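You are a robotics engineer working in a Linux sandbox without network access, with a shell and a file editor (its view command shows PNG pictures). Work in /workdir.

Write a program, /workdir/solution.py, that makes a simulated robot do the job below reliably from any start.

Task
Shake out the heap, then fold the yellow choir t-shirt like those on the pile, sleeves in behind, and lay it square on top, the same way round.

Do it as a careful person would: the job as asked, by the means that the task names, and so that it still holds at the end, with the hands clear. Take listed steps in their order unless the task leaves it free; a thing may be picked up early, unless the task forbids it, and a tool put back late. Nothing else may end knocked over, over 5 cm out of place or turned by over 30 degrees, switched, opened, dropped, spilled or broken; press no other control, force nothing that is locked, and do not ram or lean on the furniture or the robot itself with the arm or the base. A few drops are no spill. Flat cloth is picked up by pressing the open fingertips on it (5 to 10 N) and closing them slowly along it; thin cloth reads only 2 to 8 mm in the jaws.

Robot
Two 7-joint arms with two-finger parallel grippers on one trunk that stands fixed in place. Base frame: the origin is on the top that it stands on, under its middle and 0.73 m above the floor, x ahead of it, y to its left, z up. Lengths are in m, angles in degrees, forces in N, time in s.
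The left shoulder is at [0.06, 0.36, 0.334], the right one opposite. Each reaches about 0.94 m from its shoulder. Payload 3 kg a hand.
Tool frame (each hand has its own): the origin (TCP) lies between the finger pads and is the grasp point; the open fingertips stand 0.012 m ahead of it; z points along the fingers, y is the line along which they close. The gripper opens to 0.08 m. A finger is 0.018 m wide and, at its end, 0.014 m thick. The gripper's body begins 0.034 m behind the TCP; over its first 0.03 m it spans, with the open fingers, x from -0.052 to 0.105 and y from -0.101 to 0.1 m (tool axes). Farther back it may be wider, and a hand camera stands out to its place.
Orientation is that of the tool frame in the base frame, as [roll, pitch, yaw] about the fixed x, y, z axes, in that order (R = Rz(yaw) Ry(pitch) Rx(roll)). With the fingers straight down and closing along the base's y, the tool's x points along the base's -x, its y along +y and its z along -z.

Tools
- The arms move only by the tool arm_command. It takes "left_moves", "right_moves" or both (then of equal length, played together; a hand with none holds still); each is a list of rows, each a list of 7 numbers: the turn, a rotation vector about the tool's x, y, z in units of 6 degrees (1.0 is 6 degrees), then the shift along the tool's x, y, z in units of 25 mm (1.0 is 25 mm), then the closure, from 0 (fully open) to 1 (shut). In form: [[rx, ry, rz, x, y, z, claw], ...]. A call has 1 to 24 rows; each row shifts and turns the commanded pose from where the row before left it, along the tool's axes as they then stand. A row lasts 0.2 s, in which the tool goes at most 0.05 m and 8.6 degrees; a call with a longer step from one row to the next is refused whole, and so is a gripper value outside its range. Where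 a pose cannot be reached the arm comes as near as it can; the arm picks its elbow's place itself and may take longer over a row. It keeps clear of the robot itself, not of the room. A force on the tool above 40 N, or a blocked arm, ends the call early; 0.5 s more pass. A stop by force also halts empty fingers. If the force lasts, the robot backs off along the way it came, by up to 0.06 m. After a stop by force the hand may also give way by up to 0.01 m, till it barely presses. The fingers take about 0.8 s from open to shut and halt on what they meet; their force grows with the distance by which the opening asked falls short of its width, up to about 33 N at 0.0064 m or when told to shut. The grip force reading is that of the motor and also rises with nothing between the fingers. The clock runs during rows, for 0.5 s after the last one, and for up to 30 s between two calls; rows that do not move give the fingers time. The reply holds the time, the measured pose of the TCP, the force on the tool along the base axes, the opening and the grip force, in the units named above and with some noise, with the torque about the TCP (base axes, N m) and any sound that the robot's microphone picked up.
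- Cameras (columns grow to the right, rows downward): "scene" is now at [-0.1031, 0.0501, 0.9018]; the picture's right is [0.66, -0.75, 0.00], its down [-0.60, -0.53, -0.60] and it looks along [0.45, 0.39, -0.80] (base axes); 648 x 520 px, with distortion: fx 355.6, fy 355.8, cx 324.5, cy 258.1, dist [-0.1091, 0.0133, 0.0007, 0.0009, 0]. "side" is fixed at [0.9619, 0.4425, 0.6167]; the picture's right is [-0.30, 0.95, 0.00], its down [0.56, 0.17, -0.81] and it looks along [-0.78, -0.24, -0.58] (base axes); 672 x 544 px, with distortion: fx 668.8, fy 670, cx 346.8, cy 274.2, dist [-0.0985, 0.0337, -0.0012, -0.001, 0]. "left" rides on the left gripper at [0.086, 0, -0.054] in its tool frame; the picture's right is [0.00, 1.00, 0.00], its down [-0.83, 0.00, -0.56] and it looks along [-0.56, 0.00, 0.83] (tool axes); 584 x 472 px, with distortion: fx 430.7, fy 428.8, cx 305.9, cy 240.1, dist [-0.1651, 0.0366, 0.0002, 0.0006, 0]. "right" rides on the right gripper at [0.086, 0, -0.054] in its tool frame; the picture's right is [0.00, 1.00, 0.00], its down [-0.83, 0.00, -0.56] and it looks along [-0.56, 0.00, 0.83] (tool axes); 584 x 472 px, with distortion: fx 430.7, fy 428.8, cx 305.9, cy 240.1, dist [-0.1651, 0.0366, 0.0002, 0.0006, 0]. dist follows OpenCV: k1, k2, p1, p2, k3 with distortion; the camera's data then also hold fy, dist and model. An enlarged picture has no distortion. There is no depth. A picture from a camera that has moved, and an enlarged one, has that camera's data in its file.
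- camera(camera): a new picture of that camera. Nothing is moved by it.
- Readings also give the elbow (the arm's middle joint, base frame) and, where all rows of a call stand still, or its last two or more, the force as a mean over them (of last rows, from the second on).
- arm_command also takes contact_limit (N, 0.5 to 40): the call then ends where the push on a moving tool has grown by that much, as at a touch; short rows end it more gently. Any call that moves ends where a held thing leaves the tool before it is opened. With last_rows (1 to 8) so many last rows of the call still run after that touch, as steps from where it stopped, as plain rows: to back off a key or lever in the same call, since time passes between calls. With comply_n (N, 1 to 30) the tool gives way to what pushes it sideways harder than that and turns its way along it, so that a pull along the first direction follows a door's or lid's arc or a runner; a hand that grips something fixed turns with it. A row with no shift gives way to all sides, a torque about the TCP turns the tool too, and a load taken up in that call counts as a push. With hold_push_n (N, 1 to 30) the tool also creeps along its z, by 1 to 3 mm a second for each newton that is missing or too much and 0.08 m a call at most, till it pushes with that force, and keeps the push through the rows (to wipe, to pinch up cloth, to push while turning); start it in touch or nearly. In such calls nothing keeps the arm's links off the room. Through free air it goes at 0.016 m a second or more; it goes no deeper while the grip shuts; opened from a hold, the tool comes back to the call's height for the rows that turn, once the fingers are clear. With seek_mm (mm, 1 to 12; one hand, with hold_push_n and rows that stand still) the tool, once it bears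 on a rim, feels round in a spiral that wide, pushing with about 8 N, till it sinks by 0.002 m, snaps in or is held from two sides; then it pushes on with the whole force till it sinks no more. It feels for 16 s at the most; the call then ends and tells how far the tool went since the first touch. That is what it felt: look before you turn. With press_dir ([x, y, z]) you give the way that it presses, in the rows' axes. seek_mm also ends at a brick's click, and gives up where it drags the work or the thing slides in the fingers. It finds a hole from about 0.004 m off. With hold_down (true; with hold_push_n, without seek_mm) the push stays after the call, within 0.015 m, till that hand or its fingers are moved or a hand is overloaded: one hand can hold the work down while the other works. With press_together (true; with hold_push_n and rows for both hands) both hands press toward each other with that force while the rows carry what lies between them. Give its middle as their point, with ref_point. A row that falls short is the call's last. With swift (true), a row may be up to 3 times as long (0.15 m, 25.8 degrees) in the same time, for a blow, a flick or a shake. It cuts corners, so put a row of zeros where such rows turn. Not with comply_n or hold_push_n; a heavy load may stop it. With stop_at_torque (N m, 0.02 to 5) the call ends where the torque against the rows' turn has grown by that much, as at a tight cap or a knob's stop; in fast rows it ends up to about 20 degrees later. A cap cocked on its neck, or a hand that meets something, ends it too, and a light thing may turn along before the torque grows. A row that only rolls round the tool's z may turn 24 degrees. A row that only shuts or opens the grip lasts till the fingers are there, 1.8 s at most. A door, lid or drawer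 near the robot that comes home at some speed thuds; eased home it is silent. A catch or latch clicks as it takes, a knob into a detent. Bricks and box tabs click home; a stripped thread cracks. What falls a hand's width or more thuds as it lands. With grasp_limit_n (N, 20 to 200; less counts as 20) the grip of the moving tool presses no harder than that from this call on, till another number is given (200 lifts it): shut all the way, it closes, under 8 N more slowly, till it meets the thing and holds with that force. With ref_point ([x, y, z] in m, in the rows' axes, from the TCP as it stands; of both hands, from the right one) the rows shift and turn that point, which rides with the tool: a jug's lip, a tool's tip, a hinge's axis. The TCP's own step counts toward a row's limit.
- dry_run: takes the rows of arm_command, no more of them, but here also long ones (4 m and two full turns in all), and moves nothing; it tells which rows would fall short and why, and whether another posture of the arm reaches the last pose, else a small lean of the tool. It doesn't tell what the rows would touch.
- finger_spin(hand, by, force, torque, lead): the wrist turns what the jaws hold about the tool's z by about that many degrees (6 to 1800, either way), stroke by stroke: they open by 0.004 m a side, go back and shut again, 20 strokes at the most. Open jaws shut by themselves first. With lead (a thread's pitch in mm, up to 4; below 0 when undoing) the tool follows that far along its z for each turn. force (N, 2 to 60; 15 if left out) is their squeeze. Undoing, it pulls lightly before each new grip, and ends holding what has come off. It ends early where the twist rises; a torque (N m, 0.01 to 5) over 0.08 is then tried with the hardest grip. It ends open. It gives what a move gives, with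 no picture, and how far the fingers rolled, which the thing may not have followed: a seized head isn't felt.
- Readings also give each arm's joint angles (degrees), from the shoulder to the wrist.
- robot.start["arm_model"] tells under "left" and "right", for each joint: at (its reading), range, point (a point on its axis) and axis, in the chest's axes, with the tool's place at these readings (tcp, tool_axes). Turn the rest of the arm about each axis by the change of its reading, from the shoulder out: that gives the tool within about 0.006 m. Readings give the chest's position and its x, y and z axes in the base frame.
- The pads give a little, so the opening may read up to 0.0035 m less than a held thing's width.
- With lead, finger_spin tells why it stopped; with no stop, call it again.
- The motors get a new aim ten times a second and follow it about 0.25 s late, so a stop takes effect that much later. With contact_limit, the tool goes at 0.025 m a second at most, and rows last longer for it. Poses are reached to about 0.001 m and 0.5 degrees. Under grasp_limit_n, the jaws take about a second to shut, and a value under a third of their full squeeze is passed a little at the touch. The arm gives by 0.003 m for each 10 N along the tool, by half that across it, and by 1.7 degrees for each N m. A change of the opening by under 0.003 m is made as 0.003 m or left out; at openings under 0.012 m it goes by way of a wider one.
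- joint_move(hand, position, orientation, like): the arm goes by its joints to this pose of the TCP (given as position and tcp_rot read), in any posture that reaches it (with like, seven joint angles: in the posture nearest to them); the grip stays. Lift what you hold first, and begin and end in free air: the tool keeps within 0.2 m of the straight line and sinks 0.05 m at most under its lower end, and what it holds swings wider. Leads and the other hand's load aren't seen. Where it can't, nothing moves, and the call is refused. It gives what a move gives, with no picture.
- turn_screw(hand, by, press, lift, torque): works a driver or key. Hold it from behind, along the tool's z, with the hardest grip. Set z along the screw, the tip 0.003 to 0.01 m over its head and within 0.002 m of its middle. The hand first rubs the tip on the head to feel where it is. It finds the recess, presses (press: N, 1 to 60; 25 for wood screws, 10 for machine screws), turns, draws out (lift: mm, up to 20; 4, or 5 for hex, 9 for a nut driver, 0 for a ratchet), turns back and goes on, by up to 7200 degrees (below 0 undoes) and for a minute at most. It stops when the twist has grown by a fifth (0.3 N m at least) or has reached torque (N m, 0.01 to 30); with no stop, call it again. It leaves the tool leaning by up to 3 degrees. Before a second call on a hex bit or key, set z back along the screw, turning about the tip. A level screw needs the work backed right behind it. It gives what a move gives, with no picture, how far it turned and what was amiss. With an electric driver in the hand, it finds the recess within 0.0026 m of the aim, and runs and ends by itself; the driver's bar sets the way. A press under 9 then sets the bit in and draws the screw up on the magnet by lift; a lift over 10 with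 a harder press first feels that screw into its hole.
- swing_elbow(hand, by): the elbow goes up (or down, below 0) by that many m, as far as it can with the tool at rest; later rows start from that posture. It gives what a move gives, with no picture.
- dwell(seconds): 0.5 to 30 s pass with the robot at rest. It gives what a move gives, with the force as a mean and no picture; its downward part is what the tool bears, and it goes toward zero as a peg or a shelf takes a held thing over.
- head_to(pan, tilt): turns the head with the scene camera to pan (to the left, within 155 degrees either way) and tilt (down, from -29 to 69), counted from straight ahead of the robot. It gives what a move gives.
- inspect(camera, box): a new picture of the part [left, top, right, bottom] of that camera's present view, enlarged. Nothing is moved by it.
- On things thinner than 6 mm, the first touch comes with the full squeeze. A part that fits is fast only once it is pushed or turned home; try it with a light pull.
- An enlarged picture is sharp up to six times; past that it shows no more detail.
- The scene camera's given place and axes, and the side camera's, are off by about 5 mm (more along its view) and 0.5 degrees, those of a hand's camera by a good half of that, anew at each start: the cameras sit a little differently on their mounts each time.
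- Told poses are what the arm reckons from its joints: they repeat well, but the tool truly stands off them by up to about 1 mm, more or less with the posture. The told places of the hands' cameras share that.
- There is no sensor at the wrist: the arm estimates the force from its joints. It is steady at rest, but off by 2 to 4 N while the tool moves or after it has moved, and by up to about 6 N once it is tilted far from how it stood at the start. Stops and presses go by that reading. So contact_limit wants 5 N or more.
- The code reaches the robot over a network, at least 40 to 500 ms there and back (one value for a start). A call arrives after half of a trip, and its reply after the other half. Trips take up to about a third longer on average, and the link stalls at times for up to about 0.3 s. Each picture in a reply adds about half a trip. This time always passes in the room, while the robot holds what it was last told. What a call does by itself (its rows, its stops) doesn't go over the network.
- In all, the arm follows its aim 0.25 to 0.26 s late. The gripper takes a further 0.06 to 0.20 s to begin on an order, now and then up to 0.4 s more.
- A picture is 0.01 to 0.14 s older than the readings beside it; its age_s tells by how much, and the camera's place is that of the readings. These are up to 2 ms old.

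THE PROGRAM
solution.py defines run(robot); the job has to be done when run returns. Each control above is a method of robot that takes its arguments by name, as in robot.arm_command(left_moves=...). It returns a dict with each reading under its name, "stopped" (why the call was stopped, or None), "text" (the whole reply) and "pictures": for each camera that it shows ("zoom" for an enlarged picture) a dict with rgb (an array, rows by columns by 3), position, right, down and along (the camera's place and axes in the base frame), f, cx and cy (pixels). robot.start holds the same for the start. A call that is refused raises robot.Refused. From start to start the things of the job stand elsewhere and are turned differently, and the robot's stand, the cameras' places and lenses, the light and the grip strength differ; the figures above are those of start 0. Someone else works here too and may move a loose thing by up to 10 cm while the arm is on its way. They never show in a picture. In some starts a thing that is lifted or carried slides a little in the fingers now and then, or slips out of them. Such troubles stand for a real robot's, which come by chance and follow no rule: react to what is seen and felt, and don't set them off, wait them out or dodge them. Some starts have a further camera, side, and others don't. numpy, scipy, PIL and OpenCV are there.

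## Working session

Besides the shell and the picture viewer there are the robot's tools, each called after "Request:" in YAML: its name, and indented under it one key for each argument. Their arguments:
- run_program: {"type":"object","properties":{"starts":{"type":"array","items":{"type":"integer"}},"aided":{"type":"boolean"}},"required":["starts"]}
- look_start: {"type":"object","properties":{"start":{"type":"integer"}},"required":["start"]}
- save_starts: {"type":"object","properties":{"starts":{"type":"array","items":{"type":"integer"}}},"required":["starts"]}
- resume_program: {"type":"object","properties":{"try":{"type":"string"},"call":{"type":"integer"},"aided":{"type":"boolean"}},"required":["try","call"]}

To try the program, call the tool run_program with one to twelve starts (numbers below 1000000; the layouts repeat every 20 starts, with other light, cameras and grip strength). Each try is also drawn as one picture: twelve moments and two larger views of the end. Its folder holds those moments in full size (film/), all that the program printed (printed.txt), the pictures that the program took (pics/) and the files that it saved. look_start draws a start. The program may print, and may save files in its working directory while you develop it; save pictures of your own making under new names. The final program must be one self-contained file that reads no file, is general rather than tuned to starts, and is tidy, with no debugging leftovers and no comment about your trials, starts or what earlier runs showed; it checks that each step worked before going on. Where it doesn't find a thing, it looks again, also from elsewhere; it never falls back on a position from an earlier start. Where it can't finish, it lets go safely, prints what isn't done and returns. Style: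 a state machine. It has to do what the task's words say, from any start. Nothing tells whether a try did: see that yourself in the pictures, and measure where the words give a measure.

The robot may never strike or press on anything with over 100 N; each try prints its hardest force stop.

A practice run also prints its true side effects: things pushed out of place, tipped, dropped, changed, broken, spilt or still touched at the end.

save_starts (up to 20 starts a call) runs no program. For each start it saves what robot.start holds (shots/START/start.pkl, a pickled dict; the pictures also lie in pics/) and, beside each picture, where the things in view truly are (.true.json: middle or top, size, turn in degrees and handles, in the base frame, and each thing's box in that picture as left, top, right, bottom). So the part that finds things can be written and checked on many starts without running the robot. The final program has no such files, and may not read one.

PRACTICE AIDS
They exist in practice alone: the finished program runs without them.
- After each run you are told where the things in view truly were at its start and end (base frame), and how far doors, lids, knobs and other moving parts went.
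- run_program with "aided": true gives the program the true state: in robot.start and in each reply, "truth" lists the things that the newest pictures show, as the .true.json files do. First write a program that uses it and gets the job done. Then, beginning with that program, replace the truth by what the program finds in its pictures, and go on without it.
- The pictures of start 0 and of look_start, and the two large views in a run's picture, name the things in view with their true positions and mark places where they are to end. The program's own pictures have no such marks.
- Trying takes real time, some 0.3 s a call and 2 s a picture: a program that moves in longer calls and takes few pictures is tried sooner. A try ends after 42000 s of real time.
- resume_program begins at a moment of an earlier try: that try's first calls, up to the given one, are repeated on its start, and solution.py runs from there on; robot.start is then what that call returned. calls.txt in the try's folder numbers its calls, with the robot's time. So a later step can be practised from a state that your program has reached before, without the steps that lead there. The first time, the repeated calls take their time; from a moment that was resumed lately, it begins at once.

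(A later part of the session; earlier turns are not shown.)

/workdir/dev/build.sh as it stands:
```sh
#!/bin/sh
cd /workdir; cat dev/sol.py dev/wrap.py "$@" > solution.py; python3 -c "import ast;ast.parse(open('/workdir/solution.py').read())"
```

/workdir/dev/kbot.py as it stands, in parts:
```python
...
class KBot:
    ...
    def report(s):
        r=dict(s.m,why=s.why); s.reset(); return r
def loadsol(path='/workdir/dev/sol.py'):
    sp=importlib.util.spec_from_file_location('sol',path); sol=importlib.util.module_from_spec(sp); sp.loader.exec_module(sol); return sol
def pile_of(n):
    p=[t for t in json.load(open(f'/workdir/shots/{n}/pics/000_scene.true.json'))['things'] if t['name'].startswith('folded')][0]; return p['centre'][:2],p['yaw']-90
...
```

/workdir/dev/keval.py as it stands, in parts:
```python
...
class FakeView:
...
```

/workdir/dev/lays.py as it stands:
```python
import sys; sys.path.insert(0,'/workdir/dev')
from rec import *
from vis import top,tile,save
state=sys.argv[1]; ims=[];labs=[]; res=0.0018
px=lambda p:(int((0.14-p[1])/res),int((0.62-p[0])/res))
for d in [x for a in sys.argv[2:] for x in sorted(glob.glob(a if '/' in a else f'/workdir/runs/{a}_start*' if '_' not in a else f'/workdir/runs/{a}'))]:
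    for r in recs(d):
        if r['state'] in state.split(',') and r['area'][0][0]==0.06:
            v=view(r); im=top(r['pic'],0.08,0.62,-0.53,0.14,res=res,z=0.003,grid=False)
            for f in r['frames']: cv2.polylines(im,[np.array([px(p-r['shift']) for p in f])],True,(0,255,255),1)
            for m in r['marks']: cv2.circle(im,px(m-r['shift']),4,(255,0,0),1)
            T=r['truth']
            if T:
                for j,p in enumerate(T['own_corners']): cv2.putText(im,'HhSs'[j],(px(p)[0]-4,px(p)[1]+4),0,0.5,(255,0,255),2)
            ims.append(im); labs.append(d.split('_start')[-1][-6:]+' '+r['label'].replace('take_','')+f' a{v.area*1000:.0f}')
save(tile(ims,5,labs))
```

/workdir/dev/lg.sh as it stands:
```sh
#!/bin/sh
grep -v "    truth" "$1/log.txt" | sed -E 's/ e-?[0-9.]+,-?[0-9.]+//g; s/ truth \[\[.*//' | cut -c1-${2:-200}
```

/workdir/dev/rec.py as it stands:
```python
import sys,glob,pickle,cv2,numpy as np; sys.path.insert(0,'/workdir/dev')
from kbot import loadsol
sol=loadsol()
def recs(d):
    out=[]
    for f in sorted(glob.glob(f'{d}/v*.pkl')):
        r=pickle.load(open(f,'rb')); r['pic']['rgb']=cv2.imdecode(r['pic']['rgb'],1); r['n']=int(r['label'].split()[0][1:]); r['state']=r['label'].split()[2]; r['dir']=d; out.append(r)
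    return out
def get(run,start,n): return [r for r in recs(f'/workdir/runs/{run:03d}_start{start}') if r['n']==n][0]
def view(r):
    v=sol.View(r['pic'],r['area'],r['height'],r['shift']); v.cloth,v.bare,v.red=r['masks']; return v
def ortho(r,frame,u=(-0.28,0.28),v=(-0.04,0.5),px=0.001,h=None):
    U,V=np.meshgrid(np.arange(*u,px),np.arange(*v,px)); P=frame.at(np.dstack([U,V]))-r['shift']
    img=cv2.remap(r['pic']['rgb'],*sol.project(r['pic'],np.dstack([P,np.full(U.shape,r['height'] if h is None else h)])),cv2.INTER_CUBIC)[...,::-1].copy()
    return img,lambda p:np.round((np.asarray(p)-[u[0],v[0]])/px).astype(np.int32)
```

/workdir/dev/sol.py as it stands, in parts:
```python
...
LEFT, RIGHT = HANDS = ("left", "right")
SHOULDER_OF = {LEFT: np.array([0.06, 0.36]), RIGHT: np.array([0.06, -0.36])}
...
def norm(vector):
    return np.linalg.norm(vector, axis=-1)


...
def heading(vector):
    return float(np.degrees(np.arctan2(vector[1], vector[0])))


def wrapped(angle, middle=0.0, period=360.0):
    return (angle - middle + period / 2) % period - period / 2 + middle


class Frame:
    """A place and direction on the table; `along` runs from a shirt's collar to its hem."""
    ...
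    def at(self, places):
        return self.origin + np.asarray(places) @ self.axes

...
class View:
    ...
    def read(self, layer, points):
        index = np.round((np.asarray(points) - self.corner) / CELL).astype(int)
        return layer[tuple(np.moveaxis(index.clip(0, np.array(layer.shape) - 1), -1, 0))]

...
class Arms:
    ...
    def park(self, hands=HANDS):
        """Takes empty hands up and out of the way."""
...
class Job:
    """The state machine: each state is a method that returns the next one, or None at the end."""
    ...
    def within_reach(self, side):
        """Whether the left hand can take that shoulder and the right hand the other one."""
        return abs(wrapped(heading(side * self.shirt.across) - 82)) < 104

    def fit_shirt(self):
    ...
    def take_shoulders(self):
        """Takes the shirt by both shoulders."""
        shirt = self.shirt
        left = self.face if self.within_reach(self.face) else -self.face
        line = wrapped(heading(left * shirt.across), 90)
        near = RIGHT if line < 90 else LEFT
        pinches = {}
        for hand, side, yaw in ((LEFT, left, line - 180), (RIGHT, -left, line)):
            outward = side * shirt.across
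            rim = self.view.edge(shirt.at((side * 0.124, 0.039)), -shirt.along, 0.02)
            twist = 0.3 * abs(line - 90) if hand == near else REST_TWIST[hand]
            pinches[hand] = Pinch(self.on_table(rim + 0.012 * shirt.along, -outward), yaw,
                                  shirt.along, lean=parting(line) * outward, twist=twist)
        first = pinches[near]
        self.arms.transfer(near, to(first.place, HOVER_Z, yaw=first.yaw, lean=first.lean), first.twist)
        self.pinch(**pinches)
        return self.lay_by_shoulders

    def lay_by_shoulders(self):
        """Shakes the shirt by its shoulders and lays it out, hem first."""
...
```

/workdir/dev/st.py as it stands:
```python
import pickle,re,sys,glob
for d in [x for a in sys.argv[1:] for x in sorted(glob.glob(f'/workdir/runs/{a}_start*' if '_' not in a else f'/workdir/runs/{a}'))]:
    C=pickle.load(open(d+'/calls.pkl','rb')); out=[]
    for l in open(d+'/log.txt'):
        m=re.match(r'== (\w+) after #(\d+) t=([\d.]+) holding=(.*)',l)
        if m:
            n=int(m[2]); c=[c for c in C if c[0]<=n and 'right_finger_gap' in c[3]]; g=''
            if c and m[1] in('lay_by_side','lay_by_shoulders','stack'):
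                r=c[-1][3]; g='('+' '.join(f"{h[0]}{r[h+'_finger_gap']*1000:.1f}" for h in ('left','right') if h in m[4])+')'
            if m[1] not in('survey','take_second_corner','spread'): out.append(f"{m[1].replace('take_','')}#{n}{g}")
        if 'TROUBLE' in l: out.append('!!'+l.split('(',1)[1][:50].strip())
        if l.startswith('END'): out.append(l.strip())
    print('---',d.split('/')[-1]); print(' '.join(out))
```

```bash
cd /workdir/dev; time timeout 570 python mrun.py "[(0,0),(13,0)]" "dict(limit=260)"
```

```text
--- 0,0 t=270 real=171 L369 W444 e-96,-513,44,-258 c-179 h-18
survey take_heap hang hang take_second_corner spread choose_holds assess take_shoulders lay_by_shoulders assess take_side lay_by_side assess take_hem hang take_second_corner spread choose_holds assess take_shoulders lay_by_shoulders assess take_hem hang take_second_corner spread choose_holds lay_by_side assess take_side lay_by_side
   !! t=72.3 body hits left -0.001
   !! t=74.3 body hits left -0.012
   !! t=108.3 room/own right  [0.019 0.212 0.133] [ 0.25 -0.38  0.43] [   0.  -47.   -5.  142.   -2.  114. -103.]
   !! t=233.9 room/own right  [0.018 0.161 0.157] [ 0.31 -0.41  0.43] [ 12. -49. -15. 142.  -8.  99. -97.]
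   !! t=257.1 room/own right  [0.02  0.23  0.119] [ 0.29 -0.41  0.36] [  -6.  -47.   -5.  152.   -3.   92. -108.]
Not done: the shirt does not lie folded on the pile.

--- 13,0 t=279 real=171 L202 W211 e212,-309,186,-287 c-305 h16
survey take_heap hang hang take_second_corner spread choose_holds lay_by_side assess take_shoulders lay_by_shoulders assess take_shoulders lay_by_shoulders assess take_hem hang take_second_corner spread choose_holds lay_by_side assess take_shoulders recover assess take_shoulders lay_by_shoulders assess take_shoulders
   !! t=205.9 arms meet  -0.075 (5, 0) [ 0.19 -0.41  0.04] [ 0.43 -0.46  0.04]
   !! t=208.1 arms meet  -0.074 (5, 0) [ 0.19 -0.41  0.01] [ 0.43 -0.46  0.01]
   !! t=210.1 arms meet  -0.074 (5, 0) [ 0.19 -0.41  0.01] [ 0.43 -0.46  0.01]
   !! t=212.1 arms meet  -0.067 (9, 0) [ 0.19 -0.41  0.04] [ 0.43 -0.45  0.04]
   !! t=214.2 arms meet  -0.071 (9, 0) [ 0.19 -0.41  0.01] [ 0.43 -0.45  0.01]
   !! t=216.5 arms meet  -0.069 (9, 0) [ 0.19 -0.41  0.03] [ 0.43 -0.45  0.03]
take_shoulders: the fingers found no hold
   !! t=218.7 arms meet  -0.068 (5, 1) [ 0.19 -0.4   0.1 ] [ 0.43 -0.45  0.1 ]
   !! t=219.7 arms meet joint -0.062 (9, 0) [ 0.19 -0.4   0.17] [ 0.43 -0.45  0.17]
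   !! t=231.1 room/own right  [0.242 0.16  0.019] [ 0.22 -0.27  0.09] [ 87. -26. -71. 174. -40.  53. -21.]
   !! t=233.9 room/own right  [ 0.283  0.216 -0.   ] [ 0.22 -0.27  0.01] [ 122.  -41. -114.  171.  -93.   56.   22.]
   !! t=236.4 room/own right  [ 0.266  0.158 -0.008] [ 0.22 -0.27  0.05] [105. -41. -98. 172. -70.  59.   2.]
   !! t=242.2 room/own right  [0.208 0.037 0.232] [ 0.38 -0.32  0.51] [ 81. -61. -38. 124. -34. 112. -13.]
   !! t=244.2 room/own right  [ 0.07  -0.02   0.113] [ 0.3  -0.49  0.37] [ 54. -74. -50. 143. -39. 119.   3.]
   !! t=260.0 room/own right  [0.194 0.136 0.007] [ 0.28 -0.33  0.09] [ 66. -26. -77. 174. -47.  39. -78.]
Not done: the shirt does not lie folded on the pile.
   !! t=266.3 room/own right  [ 0.198  0.092 -0.019] [ 0.28 -0.32  0.06] [ 74. -37. -97. 174. -74.  39. -65.]

real	2m53.200s
user	5m40.606s
sys	0m0.999s
```

```bash
cd /workdir/dev; cat keval.py; cat kbot.py; cat collide.py; grep -E "yoke|==|pinch" /tmp/m/r13_0/log.txt | tail -32 | cut -c1-150
```

```text
from kbot import *
from multiprocessing import Pool
class FakeView:
    height=0.003; area=0.1; points=np.zeros((1,2)); cloth=np.array([True])
    def edge(self,p,o,span=0): return p
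def one(n):
    sol=loadsol(); b=KBot(n); job=sol.Job(b); arms=job.arms; job.pile=sol.Frame(*pile_of(n)); job.table_edge=0.545; job.view=FakeView(); R={}
    arms.shake=lambda n:None; job.aimed=lambda p:p; job.close_up=lambda *a:None; job.look=lambda *a:True; job.seen=lambda *a:1; job.fit_halved=lambda:0.232; sol.find_pile=lambda *a:(job.pile,1)
    def step(name,f):
        if PICK and not any(name.startswith(k) for k in PICK): return
        f(); R[name]=b.report()
    arms.park(); b.report(); flat=job.flat_frame(); job.view.tip=lambda o,near,r=0:(near+0.013*o,0)
    for name,o,ang,up in (('A',(0.41,-0.03),-120,False),('A2',(0.36,-0.02),-100,False),('Aup',(0.37,-0.02),-111,True),('Aflat',flat.origin,-80,True),('Aflip',flat.origin,-74,False),('AC',(0.52,-0.28),164,True),('Afar',(0.46,-0.05),-132,False),('Anear',(0.28,-0.03),-64,True),('Adiag',(0.2,-0.08),-24,True)):
        job.shirt=sol.Frame(o,ang); job.print_up=up; step(name+'t',job.take_shoulders); step(name+'l',job.lay_by_shoulders); step(name+'p',arms.park)
    job.holds={'left':sol.SHOULDER_HOLD,'right':sol.HEM_HOLD}; job.print_up=False
    step('Sinward',job.lay_by_side); step('Spark1',arms.park); job.print_up=True; step('Sfirst',job.lay_by_side); step('Spark1b',arms.park); job.lays=1; job.shirt=sol.Frame(flat.at((-0.045,0)),-80); step('Ssideb',job.take_side); step('Soutb',job.lay_by_side); step('Spark1c',arms.park); job.shirt=sol.Frame(flat.at((0.028,0)),flat.angle)
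    step('Sside',job.take_side); step('Soutward',job.lay_by_side); step('Spark2',arms.park)
    for name,d,a in (('Hin',(-0.03,0),0),('Hlow',(0,0.035),0),('Hturn',(0.02,0),-8),('Hturn2',(-0.04,0),10)):
        job.shirt=sol.Frame(flat.at(d),flat.angle+a); step(name,job.halve); step(name+'p',arms.park)
    job.shirt=flat
    step('Fhalve',job.halve); step('Ffold',job.take_fold); step('Fstack',job.stack); step('Fpat',job.pat); step('Fpark3',lambda:(job.look_at_pile(0),arms.park()))
    return n,R
PICK=sys.argv[2].split(',') if len(sys.argv)>2 else None
if __name__=='__main__':
    N=eval(sys.argv[1]) if len(sys.argv)>1 else range(20)
    with Pool(2) as p: R=p.map(one,N)
    table(R)
import sys,os; os.environ['OPENBLAS_NUM_THREADS']='1'; sys.path.insert(0,'/workdir/dev')
from kin import *
import collide, json, importlib.util
class Refused(Exception): pass
class KBot:
    Refused=Refused
    def __init__(s,n=0):
        S=pickle.load(open(f'/workdir/shots/{n}/start.pkl','rb')); s.S=S
        s.arm={h:Arm(h,S) for h in ('left','right')}; s.cmd={h:list(a.fk(a.q)[:2]) for h,a in s.arm.items()}; s.t=0; s.reset(); s.start=s.rep(); s.start['arm_model']=S['arm_model']
    def reset(s): s.m=dict(meet=9,own=9,wall=9,shelf=9,err=0,rate=0,l3=0,r3=0,jm=0,q6=99); s.why={}
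    def rep(s):
        r={'stopped':None,'time_s':s.t,'text':''}
        for h,a in s.arm.items():
            p,M=s.cmd[h]; r.update({h+'_position':p.tolist(),h+'_tcp_rot':Rot.from_matrix(M).as_euler('xyz',degrees=True).tolist(),h+'_finger_gap':0.018,h+'_contact_force':[0,0,0],h+'_joint angles':np.degrees(a.q).tolist(),h+'_elbow':a.fk(a.q)[2][3].tolist()})
        return r
    def arm_command(s,left_moves=None,right_moves=None,**k):
        M={h:r for h,r in (('left',left_moves),('right',right_moves)) if r}; m=s.m
        for j in range(len(next(iter(M.values())))):
            s.t+=0.2
            for h,rows in M.items():
                r=np.array(rows[j]); p,R=s.cmd[h]; s.cmd[h]=[p+R@r[3:6]*0.025,R@Rot.from_rotvec(np.radians(r[:3]*6)).as_matrix()]
                a=s.arm[h]; q0=a.q; a.q,e,er,P=a.ik(*s.cmd[h]); m['err']=max(m['err'],e+er*0.002); m['rate']=max(m['rate'],np.degrees(abs(a.q-q0)).max())
                m['q6']=min(m['q6'],np.degrees(a.q[5])); w,sh=collide.room(a); m['wall']=min(m['wall'],w); m['shelf']=min(m['shelf'],sh); m['own']=min(m['own'],collide.own(a)[0]); m[h[0]+'3']=max(m[h[0]+'3'],np.degrees(a.q[2]),key=abs)
            d,w=collide.clearance(s.arm['left'],s.arm['right'])
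            if d<m['meet']: m['meet']=d; s.why=w
        s.t+=0.7; return s.rep()
    def joint_move(s,hand,like,position,orientation):
        s.cmd[hand]=[np.array(position),Rot.from_euler('xyz',orientation,degrees=True).as_matrix()]; m=s.m
        a=s.arm[hand]; q0=a.q; q1=a.ik(*s.cmd[hand],q=np.radians(like),it=80)[0]; s.m['jm']+=1; s.t+=2.5
        for u in np.linspace(0,1,12):
            a.q=q0+(q1-q0)*u; w,sh=collide.room(a); m['wall']=min(m['wall'],w); m['shelf']=min(m['shelf'],sh); m['own']=min(m['own'],collide.own(a)[0]); d,w=collide.clearance(s.arm['left'],s.arm['right'])
            if d<m['meet']: m['meet']=d; s.why=w
        if os.environ.get('V'): print(hand,np.round(like),np.degrees(q1).round())
        return s.rep()
    def head_to(s,**k): return s.rep()
    def report(s):
        r=dict(s.m,why=s.why); s.reset(); return r
def loadsol(path='/workdir/dev/sol.py'):
    sp=importlib.util.spec_from_file_location('sol',path); sol=importlib.util.module_from_spec(sp); sp.loader.exec_module(sol); return sol
def pile_of(n):
    p=[t for t in json.load(open(f'/workdir/shots/{n}/pics/000_scene.true.json'))['things'] if t['name'].startswith('folded')][0]; return p['centre'][:2],p['yaw']-90
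def table(R):
    for name in R[0][1]:
        row=f'{name:9s}'
        for k,f in (('meet',min),('own',min),('wall',min),('shelf',min),('err',max),('rate',max),('l3',max),('r3',max)):
            v,n,w=f(((r[name][k],n,r[name]['why']) for n,r in R),key=lambda e:abs(e[0]) if k[1]=='3' else e[0]); row+=f" {k} {v*(1000 if k[1]!='3' and k!='rate' else 1):4.0f}@{n:<2d}"+(str(w).replace(' ','') if k=='meet' else '')
        print(row,'jm',sum(r[name]['jm'] for n,r in R))
import numpy as np
def capsules(a,q=None):
    x,M,P,A=a.fk(a.q if q is None else q); sh,el,wr=P[0],P[3],P[4]; sg=-1 if a.h=='left' else 1
    fa=A[4]*np.sign(A[4]@(wr-el)); side=A[5]*sg; fl=x-M[:,2]*0.10; top=x-M[:,2]*0.235
    return [([*sh[:2],0.05],sh,0.065),(sh-A[1]*0.055,sh+A[1]*0.055,0.062),(sh,P[2],0.06),(el-A[3]*0.05,el+A[3]*0.05,0.06),(wr-fa*0.38,wr-fa*0.2,0.058),
            (wr-fa*0.2+side*0.04,wr+side*0.07,0.045),(wr,top,0.05),(top,fl,0.045),(x-M[:,2]*0.065-M[:,1]*0.07,x-M[:,2]*0.065+M[:,1]*0.07,0.04),(x-M[:,2]*0.065,x-M[:,2]*0.065+M[:,0]*0.08,0.03),(x,x-M[:,2]*0.04,0.015)]
U=np.linspace(0,1,7)[:,None]
def balls(C): return np.array([np.array(a)*(1-U)+np.array(b)*U for a,b,r in C]),np.array([r for a,b,r in C])
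def clearance(l,r,margin=0.022):
    A,ra=balls(capsules(l)); B,rb=balls(capsules(r))
    D=np.linalg.norm(A[:,None,:,None]-B[None,:,None],axis=-1).min((2,3))-ra[:,None]-rb-margin
    return D.min(),tuple(int(v) for v in np.unravel_index(D.argmin(),D.shape))
def own(a):
    A,r=balls(capsules(a)); D=np.linalg.norm(A[:2,None,:,None]-A[None,5:,None],axis=-1).min((2,3))-r[:2,None]-r[5:]
    return D.min(),tuple(int(v) for v in np.unravel_index(D.argmin(),D.shape))
def room(a):
    x,M,P,A=a.fk(a.q); E=np.array([P[3]+A[3]*0.05,P[3]-A[3]*0.05,P[2],P[2]*0.3+P[0]*0.7]); sh=np.linalg.norm(np.maximum(np.maximum([-0.3,-1.5,0.45]-E,E-[-0.06,-0.69,0.62]),0),axis=1).min()-0.06
    return E[:,0].min()+0.25-0.06,sh
    pinch left [0.484, -0.045] yaw -180.0
    pinch right [0.236, -0.049] yaw 0.0
== lay_by_shoulders after #72 t=118.4 holding=['left', 'right']
== assess after #78 t=132.3 holding=[]
    yoke 0.7 [0.258, -0.072] -49.0 print_up True red 281 seams 2.275 8.299 right at [-0.192, 0.467]
== take_hem after #82 t=138.4 holding=[]
    pinch right [0.388, -0.439] yaw -10.711
== hang after #87 t=145.4 holding=['right']
== take_second_corner after #91 t=154.8 holding=['right']
    pinch left [0.448, -0.169] yaw -14.007
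== spread after #96 t=161.2 holding=['left', 'right']
== choose_holds after #102 t=173.7 holding=['right']
    yoke 0.6 [0.471, -0.082] -127.5 print_up False red 0 seams 8.078 8.124 right at [0.131, 0.354]
    pinch left [0.526, -0.207] yaw -127.5
== lay_by_side after #107 t=180.1 holding=['left', 'right']
== assess after #112 t=191.4 holding=[]
    yoke 0.75 [0.299, -0.491] 79.5 print_up True red 538 seams 28.228 10.633 right at [-0.13, -0.036]
== take_shoulders after #116 t=197.2 holding=[]
    pinch left [0.186, -0.418] yaw -10.5
    pinch right [0.43, -0.463] yaw 169.5
== recover after #129 t=217.5 holding=[]
== assess after #130 t=218.6 holding=[]
    yoke 0.9 [0.196, -0.141] -10.5 print_up True red 279 seams 12.037 3.019 right at [-0.362, 0.295]
== take_shoulders after #134 t=224.4 holding=[]
    pinch left [0.276, -0.029] yaw -100.5
    pinch right [0.221, -0.271] yaw 79.5
== lay_by_shoulders after #141 t=236.3 holding=['left', 'right']
== assess after #147 t=250.0 holding=[]
    yoke 0.767 [0.183, -0.237] 26.5 print_up False red 186 seams 2.445 3.494 right at [-0.386, 0.073]
== take_shoulders after #151 t=255.7 holding=[]
    pinch left [0.18, -0.1] yaw -63.5
    pinch right [0.284, -0.325] yaw 116.5
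```

```bash
cd /workdir/dev; cat > amap.py <<'E'
from kbot import *
from multiprocessing import Pool
from keval import FakeView
sol=loadsol()
def one(c):
    x,y,line=c; b=KBot(0); job=sol.Job(b); arms=job.arms; job.pile=sol.Frame(*pile_of(0)); job.table_edge=0.545; job.view=FakeView()
    arms.shake=lambda n:None; job.aimed=lambda p:p
    arms.park(); b.report()
    f=sol.Frame((x,y),line-90); job.shirt=sol.Frame(f.at((0,-0.05)),line-90); job.print_up=True
    L,R=job.shirt.at((0.124,0.05)),job.shirt.at((-0.124,0.05))
    if max(L[0],R[0])>0.56 or min(L[0],R[0])<0.12: return None
    try: job.take_shoulders(); r1=b.report(); job.lay_by_shoulders(); r2=b.report()
    except Exception as e: return c,L,R,dict(meet=-1,own=-1,wall=-1,shelf=-1,err=1),{}
    return c,L,R,{k:min(r1[k],r2[k]) for k in('meet','own','wall','shelf')}|{'err':max(r1['err'],r2['err'])},(r1,r2)
if __name__=='__main__':
    C=[(x,y,l) for l in (-20,15,50,90,125,160,184) for x in (0.2,0.27,0.34,0.41,0.48) for y in (0.02,-0.08,-0.18,-0.28,-0.38,-0.48)]
    with Pool(2) as p: R=[r for r in p.map(one,C) if r]
    pickle.dump(R,open('/tmp/amap.pkl','wb'))
    D={r[0]:r for r in R}
    for l in (-20,15,50,90,125,160,184):
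        print('line',l)
        for x in (0.48,0.41,0.34,0.27,0.2):
            row=f' {x:.2f} '
            for y in (0.02,-0.08,-0.18,-0.28,-0.38,-0.48):
                r=D.get((x,y,l))
                if not r: row+='     .  '; continue
                m=r[3]; k=min(('meet','own','wall','shelf'),key=lambda k:m[k]); row+=f" {k[0]}{m[k]*1000:5.0f}{'E' if m['err']>0.01 else ' '}"
            print(row)
E
time python amap.py
```

```text
line -20
 0.48      .       .       .       .       .       .  
 0.41  s   12  s   -6  s   -8  w  -28E m  -87E m  -84E
 0.34  s   -5  m   23  s   -9  w  -59E m  -98E m -110E
 0.27  m   22  m   11  m  -31E w  -77E m -101E m -130E
 0.20      .       .       .       .       .       .  
line 15
 0.48      .       .       .       .       .       .  
 0.41  m   21  m   22  m   12  m  -14  m  -34E w    3E
 0.34  m   22  m   22  m  -33  m  -45  m  -25E m  -62E
 0.27  m   22  m   -4  m  -61  m  -73  w  -36E m -129E
 0.20      .       .       .       .       .       .  
line 50
 0.48  m    2  m    2  m    3  m   -4  m  -18E m  -28E
 0.41  m   24  m   25  w   19  m   11  m   13  m   -2E
 0.34  m   24  m   25  w    9  o  -17  m  -62  m   -6E
 0.27  m   24  m   25  m   -7  o  -21E w  -56E m -121E
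 0.20  m   25  m    4  m  -37  o  -25E w  -80E m -103 
line 90
 0.48  m   30  m   27  m   26  m   25  m   25  m   24 
 0.41  m   28  m   26  m   25  m   24  m   23  m   24 
 0.34  m   26  m   24  m   23  m   23  m   19  m   23 
 0.27  m   27  m   21  o  -22  o  -22  w    7  m  -27 
 0.20  m   32  s  -11  o  -21E m -117E o   -8  m  -85 
line 125
 0.48  m   17  m    8  m    7  m  -11  m  -19  m   -4 
 0.41  m   32  m   29  m   28  m   28  m   21  m    7 
 0.34  m   26  m   26  m   25  m   26  m   23  m  -15 
 0.27  m   22  m   23  m   23  m   23  m  -35  m  -74 
 0.20  m    7  m   19  w  -55  o   -5  m  -82  m  -98 
line 160
 0.48      .       .       .       .       .       .  
 0.41  m    4  m   23  m   26  m   29  m   12  m  -28 
 0.34  m   10  m   15  m   22  m    1  m  -33  m  -74 
 0.27  m    3E m    6  m   19  m  -44  m -102  m -103 
 0.20      .       .       .       .       .       .  
line 184
 0.48      .       .       .       .       .       .  
 0.41  m    5  m   19  m   22  m   24  m  -18  m  -74E
 0.34  w   41E m   13  m   10  m  -44  m  -74  m -110E
 0.27  m   20  m    6  m  -19  m -110  m -121  m -120E
 0.20      .       .       .       .       .       .  
real	0m39.554s
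user	1m11.815s
sys	0m0.690s
```

```bash
cd /workdir/dev; python - <<'E'
s=open('sol.py').read()
s=s.replace('''        return abs(wrapped(heading(side * self.shirt.across) - 82)) < 104
''','''        return abs(wrapped(heading(side * self.shirt.across) - 84)) < 100
''')
s=s.replace('''        """Takes the shirt by both shoulders."""
        shirt = self.shirt
        left = self.face if self.within_reach(self.face) else -self.face
        line = wrapped(heading(left * shirt.across), 90)
''','''        """Takes the shirt by both shoulders, unless the arms would be in each other's way there."""
        shirt = self.shirt
        left = self.face if self.within_reach(self.face) else -self.face
        line, neck = wrapped(heading(left * shirt.across), 90), shirt.at((0, 0.05))
        if (norm(neck - SHOULDER_OF[RIGHT]) < 0.34
                or neck[1] < np.interp(line, [-20, 70, 160, 184], [-0.1, -0.35, -0.35, -0.2])):
            return self.take_hem
''')
open('sol.py','w').write(s)
E
./build.sh; python keval.py "(0,5,13,18)" A 2>&1 | cut -c1-150; time timeout 400 python mrun.py "[(5,0),(18,0)]" "dict(limit=130,flat=1)"
```

```text
At        meet  100@5 (6,5) own  150@5  wall  133@18 shelf  215@0  err    0@0  rate   15@0  l3  -14@13 r3  -16@18 jm 8
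Al        meet   25@18(5,6) own   86@5  wall   34@5  shelf  151@5  err    0@5  rate   31@0  l3   17@5  r3  -23@5  jm 0
Ap        meet   25@0 (5,6) own  103@5  wall  133@18 shelf  183@5  err    0@5  rate   22@0  l3   12@5  r3   22@0  jm 8
A2t       meet   94@5 (6,5) own  161@5  wall  133@18 shelf  212@0  err    0@0  rate   12@13 l3   12@5  r3  -17@18 jm 8
A2l       meet   14@13(5,6) own   87@5  wall   35@5  shelf  153@5  err    0@0  rate   25@13 l3  -29@0  r3  -23@5  jm 0
A2p       meet   15@0 (5,6) own  102@5  wall  133@18 shelf  183@5  err    0@5  rate   23@0  l3  -20@0  r3   23@0  jm 8
Aupt      meet   93@5 (6,5) own  137@5  wall  133@18 shelf  212@0  err    0@5  rate   16@13 l3  -19@0  r3  -17@18 jm 8
Aupl      meet   13@13(5,6) own   87@5  wall   35@5  shelf  154@5  err    0@5  rate   31@5  l3  -32@0  r3  -23@5  jm 0
Aupp      meet   13@0 (5,6) own  102@5  wall  133@18 shelf  183@5  err    0@5  rate   23@0  l3  -23@0  r3   23@0  jm 8
Aflatt    meet   38@5 (5,6) own   59@5  wall  148@0  shelf  209@18 err    0@18 rate   40@5  l3  -12@18 r3   26@13 jm 4
Aflatl    meet   22@13(5,6) own   65@5  wall   27@5  shelf   61@5  err    0@18 rate   44@5  l3   12@5  r3  -41@5  jm 0
Aflatp    meet   22@0 (5,6) own  103@5  wall  133@18 shelf  168@5  err    0@13 rate   41@5  l3    7@5  r3  -27@5  jm 8
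Aflipt    meet   34@18(5,6) own   75@5  wall  148@0  shelf  209@18 err    0@18 rate   32@5  l3  -11@18 r3   23@18 jm 4
Aflipl    meet   23@13(5,6) own   75@5  wall   16@5  shelf  108@13 err    0@5  rate   61@5  l3   13@5  r3   59@5  jm 0
Aflipp    meet   23@0 (5,6) own   97@5  wall  133@18 shelf  188@13 err    0@13 rate   40@5  l3    8@5  r3   27@5  jm 8
ACt       meet   78@13(5,5) own  155@0  wall  148@0  shelf  209@18 err    0@18 rate   21@13 l3   -7@0  r3    5@5  jm 4
ACl       meet   27@0 (5,6) own   53@5  wall   44@18 shelf  246@18 err    0@13 rate   59@18 l3   21@5  r3   71@0  jm 0
ACp       meet   26@0 (5,6) own   87@5  wall   98@5  shelf  209@18 err    0@5  rate   81@5  l3   16@5  r3   64@0  jm 8
Afart     meet   67@5 (6,5) own  188@5  wall  133@18 shelf  217@0  err    0@0  rate   11@0  l3   10@13 r3  -16@18 jm 8
Afarl     meet   30@18(5,6) own   85@5  wall   33@5  shelf  145@5  err    0@13 rate   22@18 l3   27@5  r3  -24@5  jm 0
Afarp     meet   29@0 (5,6) own  104@5  wall  133@18 shelf  182@5  err    0@5  rate   19@0  l3   23@5  r3   20@0  jm 8
Aneart    meet    8@13(5,6) own   91@18 wall  148@0  shelf  209@18 err    0@18 rate   13@18 l3   -9@18 r3   16@18 jm 4
Anearl    meet    8@13(5,6) own   63@13 wall   27@5  shelf   56@5  err    0@13 rate   22@13 l3   15@5  r3  -42@5  jm 0
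Anearp    meet   24@0 (5,6) own  101@5  wall  133@18 shelf  167@5  err    0@18 rate   45@5  l3   10@5  r3  -30@5  jm 8
Adiagt    meet 9000@0 {} own 9000@0  wall 9000@0  shelf 9000@0  err    0@0  rate    0@0  l3    0@0  r3    0@0  jm 0
Adiagl    meet  123@18(3,4) own  -43@18 wall  -11@0  shelf  204@18 err   57@5  rate   29@13 l3   18@5  r3 -112@0  jm 0
Adiagp    meet  190@13(5,4) own   37@18 wall   98@13 shelf  209@18 err   64@0  rate   29@18 l3   12@13 r3  -98@0  jm 8
--- 5,0 t=144 real=90 L205 W238 e182,-303,158,-254 c-199 h13
survey <lambda> assess halve take_fold recover assess take_shoulders take_hem hang take_second_corner spread choose_holds assess take_shoulders lay_by_shoulders assess take_hem
   !! t=16.7 arms meet  -0.004 (5, 6) [ 0.48 -0.17  0.25] [ 0.2  -0.28  0.24]
take_fold: the fingers found no hold
   !! t=52.8 arms meet  -0.008 (5, 6) [ 0.5  -0.23  0.06] [ 0.34 -0.22  0.08]
   !! t=54.0 arms meet joint -0.049 (5, 7) [ 0.5  -0.23  0.17] [ 0.34 -0.22  0.17]
Not done: the shirt does not lie folded on the pile.

--- 18,0 t=146 real=97 L159 W198 e169,-315,100,-307 c-387 h44
survey <lambda> assess halve take_fold recover assess take_shoulders take_hem hang take_second_corner spread choose_holds lay_by_side assess take_hem hang
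   !! t=0.0 room/own left joint [1.000e-03 1.001e+00 9.900e-02] [0.33 0.48 0.29] [  7. -52. -30. 165. -26.  66.  -2.]
   !! t=17.9 arms meet  -0.006 (5, 6) [ 0.46 -0.14  0.25] [ 0.19 -0.25  0.25]
take_fold: the fingers found no hold
   !! t=53.0 arms meet  -0.011 (5, 6) [ 0.47 -0.18  0.06] [ 0.31 -0.18  0.08]
   !! t=54.3 arms meet joint -0.051 (5, 7) [ 0.47 -0.18  0.17] [ 0.31 -0.18  0.17]
Not done: the shirt does not lie folded on the pile.

real	1m38.952s
user	3m7.487s
sys	0m0.579s
```

```bash
cd /workdir/dev; ./lg.sh /tmp/m/r5_0 200 | sed -n 1,50p
```

```text
== survey after #0 t=0.0 holding=[]
    fit [0.379, -0.097] -18.5 match 0.405
    fit [0.34, 0.166] 158.0 match 0.622
== <lambda> after #0 t=0.0 holding=[]
== assess after #0 t=0.0 holding=[]
  #1 t=2.2 r=1 j | l0 [0.44, 0.27, 0.28] F[0, 0, 0.0] g80.0 q3=-12
  #2 t=4.4 r=1 j | r0 [0.42, -0.55, 0.25] F[0, 0, 0.0] g80.0 q3=-22
    look True area 0.14 edge 0.548 shift [0.0, 0.0]
    yoke 1.0 [0.3, 0.002] -79.5 print_up True red 291 seams 2.157 2.376 right at [0.017, 0.565]
    seen (-0.11, 0.11, 0.4, 0.5) 1.0
    seen (-0.2, 0.2, 0.225, 0.25) 1.0
    seen (-0.1, 0.1, 0.4, 0.5) 1.0
== halve after #4 t=6.4 holding=[]
    pinch left [0.488, -0.201] yaw -169.5
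    pinch right [0.197, -0.255] yaw 10.5
  #5 t=8.5 r=3 a | l7 [0.488, -0.201, 0.11] F[0, 0, 0.0] g34.0 q3=6 | r7 [0.196, -0.255, 0.11] F[0, 0, 0.0] g34.0 q3=36
  #6 t=10.7 r=3 j | r0 [0.196, -0.255, 0.11] F[0, 0, 0.0] g34.0 q3=-15
    offset [-0.002, 0.004] agree 0.997
    offset [-0.002, 0.004] agree 0.993
  #9 t=12.7 r=4 a | l4 [0.488, -0.201, 0.019] F[0, 0, 0.0] g34.0 q3=6 | r4 [0.196, -0.255, 0.021] F[0, 0, 0.0] g34.0 q3=-15
  #10 t=15.2 r=5 a | l9 [0.486, -0.201, 0.017] F[0, 0, 14.8] g1.9 q3=6 | r9 [0.198, -0.254, 0.018] F[0, 0, 17.5] g1.9 q3=-14
   !! arms meet  -0.004 (5, 6) [0.48, -0.17, 0.25] [0.2, -0.28, 0.24]
  #11 t=20.8 r=8 a | l24 [0.408, 0.002, 0.115] F[0, 0, 0.0] g1.9 q3=-3 | r24 [0.408, -0.292, 0.115] F[0, 0, 0.0] g1.9 q3=-76
  #12 t=22.5 r=9 a | l3 [0.498, 0.002, 0.028] F[0, 0, 0.0] g1.9 q3=-3 | r3 [0.498, -0.292, 0.028] F[0, 0, 0.0] g1.9 q3=-144
  #13 t=23.6 r=9 a | l2 [0.498, 0.002, 0.028] F[0, 0, 0.0] g35.0 q3=-3 | r2 [0.498, -0.292, 0.028] F[0, 0, 0.0] g35.0 q3=-144
== take_fold after #13 t=23.6 holding=[]
  #14 t=24.8 r=10 a | l2 [0.498, 0.002, 0.17] F[0, 0, 0.0] g35.0 q3=-5 | r2 [0.498, -0.292, 0.17] F[0, 0, 0.0] g35.0 q3=-100
  #15 t=27.0 r=11 j | l0 [0.44, 0.27, 0.28] F[0, 0, 0.0] g35.0 q3=-12
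  #16 t=29.2 r=13 j | r0 [0.42, -0.55, 0.25] F[0, 0, 0.0] g35.0 q3=-22
  #17 t=31.4 r=14 j | l0 [0.38, 0.116, 0.3] F[0, 0, 0.0] g35.0 q3=9
    fit [0.333, 0.165] -21.5 match 0.824
    look True area 0.073 edge 0.544 shift [0.0, 0.0]
    fit [0.279, -0.141] -1.0 match 1.0
    seen (-0.08, 0.08, -0.01, 0.03) 1.0
    pinch left [0.497, -0.227] yaw -181.0
    pinch right [0.324, -0.224] yaw 179.0
  #20 t=33.8 r=16 a | l6 [0.497, -0.227, 0.11] F[0, 0, 0.0] g56.0 q3=21 | r6 [0.324, -0.224, 0.11] F[0, 0, 0.0] g50.0 q3=-10
    offset [0.002, 0.0] agree 0.981
    offset [0.004, 0.0] agree 0.992
  #23 t=36.0 r=18 a | l4 [0.497, -0.227, 0.021] F[0, 0, 0.0] g56.0 q3=20 | r4 [0.324, -0.224, 0.02] F[0, 0, 0.0] g50.0 q3=6
  #24 t=39.1 r=20 a | l12 [0.497, -0.227, 0.018] F[0, 0, 16.2] g3.8 q3=20 | r12 [0.324, -0.224, 0.015] F[0, 0, 9.0] g1.9 q3=8
  #25 t=40.2 r=20 a | r2 [0.33, -0.224, 0.038] F[0, 0, 0.0] g64.0 q3=3
  #26 t=41.5 r=21 a | r3 [0.33, -0.224, 0.02] F[0, 0, 0.0] g64.0 q3=6
  #27 t=44.8 r=23 a | r13 [0.329, -0.224, 0.015] F[0, 0, 8.7] g3.8 q3=7
  #28 t=45.9 r=24 a | r2 [0.336, -0.224, 0.038] F[0, 0, 0.0] g70.0 q3=3
  #29 t=47.2 r=26 a | r3 [0.336, -0.224, 0.02] F[0, 0, 0.0] g70.0 q3=6
  #30 t=50.5 r=28 a | r13 [0.335, -0.224, 0.015] F[0, 0, 8.0] g5.7 q3=7
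  #31 t=51.6 r=29 a | r2 [0.342, -0.224, 0.038] F[0, 0, 0.0] g70.0 q3=-0
   TROUBLE Trouble('the fingers found no hold')
== recover after #31 t=51.6 holding=['left']
```

```bash
cd /workdir; cp dev/sol.py dev/sol_019.py; dev/build.sh
```

```text
(no output)
```

Request:
run_program:
  starts: [25,27,33,38,39,22]

```text
start 25: the program ran to its end; ended at 471 s after 245 calls; force stops 0; side effects: none; picture: runs/019_start25/film.png
truly, at the start (base frame, m): yellow choir t-shirt middle [0.428, 0.459, 0.03], its own corners (two of the hem, then the upper outer ends) [[0.418, 0.428, 0.002], [0.406, 0.486, 0.002], [0.417, 0.57, 0.001], [0.477, 0.423, 0.001]], the middle of its top edge [0.435, 0.477, 0.051], 19% lying open; folded choir t-shirt middle [0.333, 0.164, 0.037], turned 68.0 degrees; folded choir t-shirt middle [0.333, 0.161, 0.016], turned 67.0 degrees; shirt board middle [0.333, 0.163, 0.003], turned 67.0 degrees
truly, at the end (base frame, m): yellow choir t-shirt middle [0.392, -0.151, 0.034], its own corners (two of the hem, then the upper outer ends) [[0.376, -0.226, 0.002], [0.409, -0.163, 0.002], [0.351, -0.141, 0.001], [0.366, -0.151, 0.07]], the middle of its top edge [0.34, -0.163, 0.019], 17% lying open; folded choir t-shirt middle [0.333, 0.164, 0.037], turned 68.0 degrees; folded choir t-shirt middle [0.333, 0.161, 0.016], turned 67.0 degrees; shirt board middle [0.333, 0.163, 0.003], turned 67.0 degrees
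Not done: the shirt does not lie folded on the pile.

start 27: the program ran to its end; ended at 470 s after 246 calls; force stops 0; side effects: none; picture: runs/019_start27/film.png
truly, at the start (base frame, m): yellow choir t-shirt middle [0.428, 0.459, 0.03], its own corners (two of the hem, then the upper outer ends) [[0.417, 0.428, 0.002], [0.406, 0.486, 0.002], [0.417, 0.571, 0.001], [0.477, 0.424, 0.001]], the middle of its top edge [0.434, 0.477, 0.051], 19% lying open; folded choir t-shirt middle [0.328, 0.175, 0.037], turned 108.0 degrees; folded choir t-shirt middle [0.327, 0.171, 0.016], turned 107.0 degrees; shirt board middle [0.329, 0.173, 0.003], turned 108.0 degrees
truly, at the end (base frame, m): yellow choir t-shirt middle [0.389, -0.165, 0.025], its own corners (two of the hem, then the upper outer ends) [[0.449, -0.09, 0.003], [0.413, -0.144, 0.075], [0.41, -0.173, 0.006], [0.261, -0.152, 0.01]], the middle of its top edge [0.436, -0.102, 0.002], 22% lying open; folded choir t-shirt middle [0.315, 0.19, 0.037], turned 120.0 degrees; folded choir t-shirt middle [0.327, 0.171, 0.016], turned 108.0 degrees; shirt board middle [0.329, 0.171, 0.003], turned 109.0 degrees
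Not done: the shirt does not lie folded on the pile.

start 33: the program ran to its end; ended at 317 s after 182 calls; force stops 1, the hardest at 49 N; side effects: none; picture: runs/019_start33/film.png
truly, at the start (base frame, m): yellow choir t-shirt middle [0.428, 0.459, 0.03], its own corners (two of the hem, then the upper outer ends) [[0.417, 0.428, 0.002], [0.406, 0.486, 0.002], [0.417, 0.571, 0.001], [0.477, 0.424, 0.001]], the middle of its top edge [0.434, 0.477, 0.051], 19% lying open; folded choir t-shirt middle [0.319, 0.182, 0.037], turned 68.0 degrees; folded choir t-shirt middle [0.319, 0.178, 0.016], turned 67.0 degrees; shirt board middle [0.319, 0.18, 0.003], turned 67.0 degrees
truly, at the end (base frame, m): yellow choir t-shirt middle [0.329, 0.181, 0.061], its own corners (two of the hem, then the upper outer ends) [[0.262, 0.195, 0.064], [0.266, 0.238, 0.051], [0.281, 0.171, 0.049], [0.324, 0.212, 0.06]], the middle of its top edge [0.214, 0.217, 0.049], 29% lying open; folded choir t-shirt middle [0.319, 0.182, 0.037], turned 68.0 degrees; folded choir t-shirt middle [0.319, 0.178, 0.016], turned 67.0 degrees; shirt board middle [0.319, 0.18, 0.003], turned 67.0 degrees
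halve: stopped in row 1 (right hand): the force on the tool passed its limit at 49 N (the readings are from after the stop); the commanded pose is now the measured one
Done: the shirt lies folded on the pile.

start 38: the program ran to its end; ended at 182 s after 95 calls; force stops 0; side effects: none; picture: runs/019_start38/film.png
truly, at the start (base frame, m): yellow choir t-shirt middle [0.422, 0.481, 0.03], its own corners (two of the hem, then the upper outer ends) [[0.432, 0.512, 0.002], [0.444, 0.454, 0.002], [0.433, 0.37, 0.001], [0.373, 0.517, 0.001]], the middle of its top edge [0.415, 0.463, 0.052], 20% lying open; folded choir t-shirt middle [0.285, 0.187, 0.037], turned 85.0 degrees; folded choir t-shirt middle [0.284, 0.191, 0.016], turned 83.0 degrees; shirt board middle [0.286, 0.186, 0.003], turned 84.0 degrees
truly, at the end (base frame, m): yellow choir t-shirt middle [0.3, 0.179, 0.06], its own corners (two of the hem, then the upper outer ends) [[0.212, 0.168, 0.058], [0.227, 0.214, 0.053], [0.275, 0.137, 0.048], [0.256, 0.207, 0.057]], the middle of its top edge [0.185, 0.2, 0.049], 28% lying open; folded choir t-shirt middle [0.285, 0.187, 0.037], turned 85.0 degrees; folded choir t-shirt middle [0.284, 0.191, 0.016], turned 83.0 degrees; shirt board middle [0.286, 0.186, 0.003], turned 84.0 degrees
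Done: the shirt lies folded on the pile.

start 39: the program ran to its end; ended at 462 s after 273 calls; force stops 1, the hardest at 50 N; side effects: none; picture: runs/019_start39/film.png
truly, at the start (base frame, m): yellow choir t-shirt middle [0.422, 0.481, 0.03], its own corners (two of the hem, then the upper outer ends) [[0.432, 0.513, 0.002], [0.444, 0.454, 0.002], [0.433, 0.37, 0.001], [0.372, 0.517, 0.001]], the middle of its top edge [0.415, 0.463, 0.052], 20% lying open; folded choir t-shirt middle [0.295, 0.196, 0.037], turned 80.0 degrees; folded choir t-shirt middle [0.294, 0.202, 0.016], turned 79.0 degrees
truly, at the end (base frame, m): yellow choir t-shirt middle [0.378, -0.154, 0.035], its own corners (two of the hem, then the upper outer ends) [[0.376, -0.138, 0.001], [0.421, -0.079, 0.014], [0.382, -0.156, 0.086], [0.338, -0.136, 0.001]], the middle of its top edge [0.365, -0.22, 0.012], 15% lying open; folded choir t-shirt middle [0.295, 0.196, 0.037], turned 80.0 degrees; folded choir t-shirt middle [0.294, 0.202, 0.016], turned 79.0 degrees; shirt board middle [0.295, 0.195, 0.003], turned 80.0 degrees
halve: stopped in row 9 (left hand): the arm was blocked (arm near the other arm); the commanded pose is now the measured one
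Not done: the shirt does not lie folded on the pile.

start 22: the program ran to its end; ended at 456 s after 280 calls; force stops 1, the hardest at 102 N; side effects: none; picture: runs/019_start22/film.png
truly, at the start (base frame, m): yellow choir t-shirt middle [0.428, 0.459, 0.03], its own corners (two of the hem, then the upper outer ends) [[0.417, 0.428, 0.002], [0.406, 0.486, 0.002], [0.417, 0.571, 0.001], [0.477, 0.424, 0.001]], the middle of its top edge [0.434, 0.477, 0.052], 19% lying open; folded choir t-shirt middle [0.319, 0.236, 0.037], turned 85.0 degrees; folded choir t-shirt middle [0.318, 0.24, 0.016], turned 84.0 degrees; shirt board middle [0.32, 0.235, 0.003], turned 84.0 degrees
truly, at the end (base frame, m): yellow choir t-shirt middle [0.344, 0.225, 0.059], its own corners (two of the hem, then the upper outer ends) [[0.258, 0.217, 0.052], [0.311, 0.235, 0.055], [0.3, 0.18, 0.049], [0.318, 0.236, 0.063]], the middle of its top edge [0.219, 0.231, 0.049], 30% lying open; folded choir t-shirt middle [0.319, 0.236, 0.037], turned 85.0 degrees; folded choir t-shirt middle [0.318, 0.24, 0.016], turned 84.0 degrees; shirt board middle [0.32, 0.235, 0.003], turned 84.0 degrees
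check: stopped in row 2 (left hand): the force on the tool passed its limit at 102 N (the readings are from after the stop); the commanded pose is now the measured one
Not done: the shirt does not lie folded on the pile.
```

```bash
cd /workdir/dev; python st.py 019
```

```text
--- 019_start22
heap#0 hang#9 hang#22 choose_holds#37 lay_by_side#42(l3.3 r2.1) assess#47 hem#51 hang#56 choose_holds#71 hem#73 hang#78 choose_holds#93 assess#95 shoulders#98 lay_by_shoulders#104(l5.1 r4.2) assess#110 side#114 lay_by_side#120(l4.2 r2.7) assess#124 side#128 lay_by_side#134(l2.1 r3.0) assess#138 halve#142 fold#151 stack#163(l8.4 r6.6) pat#169 check#175 !!'stopped in row 2 (left hand): the force on the to recover#180 assess#181 search#184 heap#187 search#190 heap#194 search#197 heap#201 search#204 heap#208 search#211 heap#215 search#218 heap#222 search#225 heap#229 search#232 heap#236 search#239 heap#243 search#246 heap#250 search#253 heap#257 search#260 heap#264 search#267 heap#271 search#274 END done False t 455.7 real 5571.724
--- 019_start25
heap#0 hang#9 hang#21 choose_holds#36 assess#38 shoulders#41 lay_by_shoulders#49(l3.0 r1.6) assess#55 hem#59 hang#64 choose_holds#79 lay_by_side#84(l2.1 r4.6) assess#89 hem#93 hang#98 choose_holds#113 lay_by_side#118(l2.1 r3.9) assess#123 hem#127 hang#132 choose_holds#147 lay_by_side#152(l3.0 r2.3) assess#157 shoulders#161 lay_by_shoulders#167(l2.3 r2.8) assess#173 side#177 lay_by_side#183(l3.2 r2.8) assess#187 side#191 lay_by_side#197(l3.5 r2.5) assess#201 halve#205 fold#214 heap#220 hang#228 END done False t 470.8 real 7284.871
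--- 019_start27
heap#0 hang#9 hang#22 choose_holds#37 lay_by_side#42(l1.9 r2.7) assess#47 hem#51 hang#56 choose_holds#71 lay_by_side#76(l3.4 r3.0) assess#81 hem#85 hang#90 choose_holds#105 hem#107 hang#112 choose_holds#127 lay_by_side#132(l2.7 r3.8) assess#137 shoulders#141 hem#141 hang#146 choose_holds#161 lay_by_side#166(l3.8 r2.7) assess#171 heap#175 hang#188 hang#200 choose_holds#215 assess#217 shoulders#220 hem#220 hang#226 END done False t 469.7 real 7766.968
--- 019_start33
heap#0 hang#9 hang#21 choose_holds#39 hem#41 hang#46 choose_holds#61 hem#63 hang#68 choose_holds#83 hem#85 hang#90 choose_holds#105 lay_by_side#110(l2.2 r2.6) assess#115 side#119 lay_by_side#125(l3.8 r3.2) assess#129 halve#133 !!'stopped in row 1 (right hand): the force on the t recover#140 assess#141 halve#145 fold#154 stack#166(l6.4 r7.0) pat#172 check#178 END done True t 316.5 real 5478.103
--- 019_start38
heap#0 hang#9 hang#21 choose_holds#36 assess#38 shoulders#41 lay_by_shoulders#48(l3.1 r2.3) assess#54 halve#58 fold#67 stack#79(l7.5 r7.8) pat#85 check#91 END done True t 181.8 real 3363.105
--- 019_start39
heap#0 hang#9 hang#21 choose_holds#36 assess#38 shoulders#41 lay_by_shoulders#48(l2.8 r2.4) assess#54 halve#58 fold#67 heap#73 hang#81 hang#93 choose_holds#108 assess#110 shoulders#113 lay_by_shoulders#119(l7.6 r4.2) assess#125 side#129 lay_by_side#135(l3.0 r6.2) assess#139 side#143 lay_by_side#149(l2.0 r3.2) assess#153 halve#157 !!'stopped in row 9 (left hand): the arm was blocked recover#164 hang#166 choose_holds#181 hem#183 hang#188 choose_holds#203 assess#205 shoulders#208 lay_by_shoulders#216(l2.8 r2.2) assess#222 halve#226 fold#238 heap#244 hang#252 hang#264 END done False t 461.7 real 7160.34
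```

```bash
cd /workdir/dev; rm -f v.png; python lays.py choose_holds,assess,take_fold 019_start25; ls ../runs/019_start25 | head -80 | tr '\n' ' '
```

```text
calls.pkl calls.txt film film.png log.txt pics printed.txt s000_52_lay_by_shoulders_side.jpg s001_170_lay_by_shoulders_side.jpg solution.py v000.pkl v001.pkl v002.pkl v003.pkl v004.pkl v005.pkl v006.pkl v007.pkl v008.pkl v009.pkl v010.pkl v011.pkl v012.pkl v013.pkl v014.pkl v015.pkl v016.pkl v017.pkl v018.pkl v019.pkl v020.pkl v021.pkl v022.pkl v023.pkl v024.pkl v025.pkl v026.pkl v027.pkl v028.pkl v029.pkl v030.pkl v031.pkl v032.pkl v033.pkl v034.pkl v035.pkl v036.pkl v037.pkl v038.pkl v039.pkl v040.pkl v041.pkl v042.pkl v043.pkl v044.pkl v045.pkl 
```

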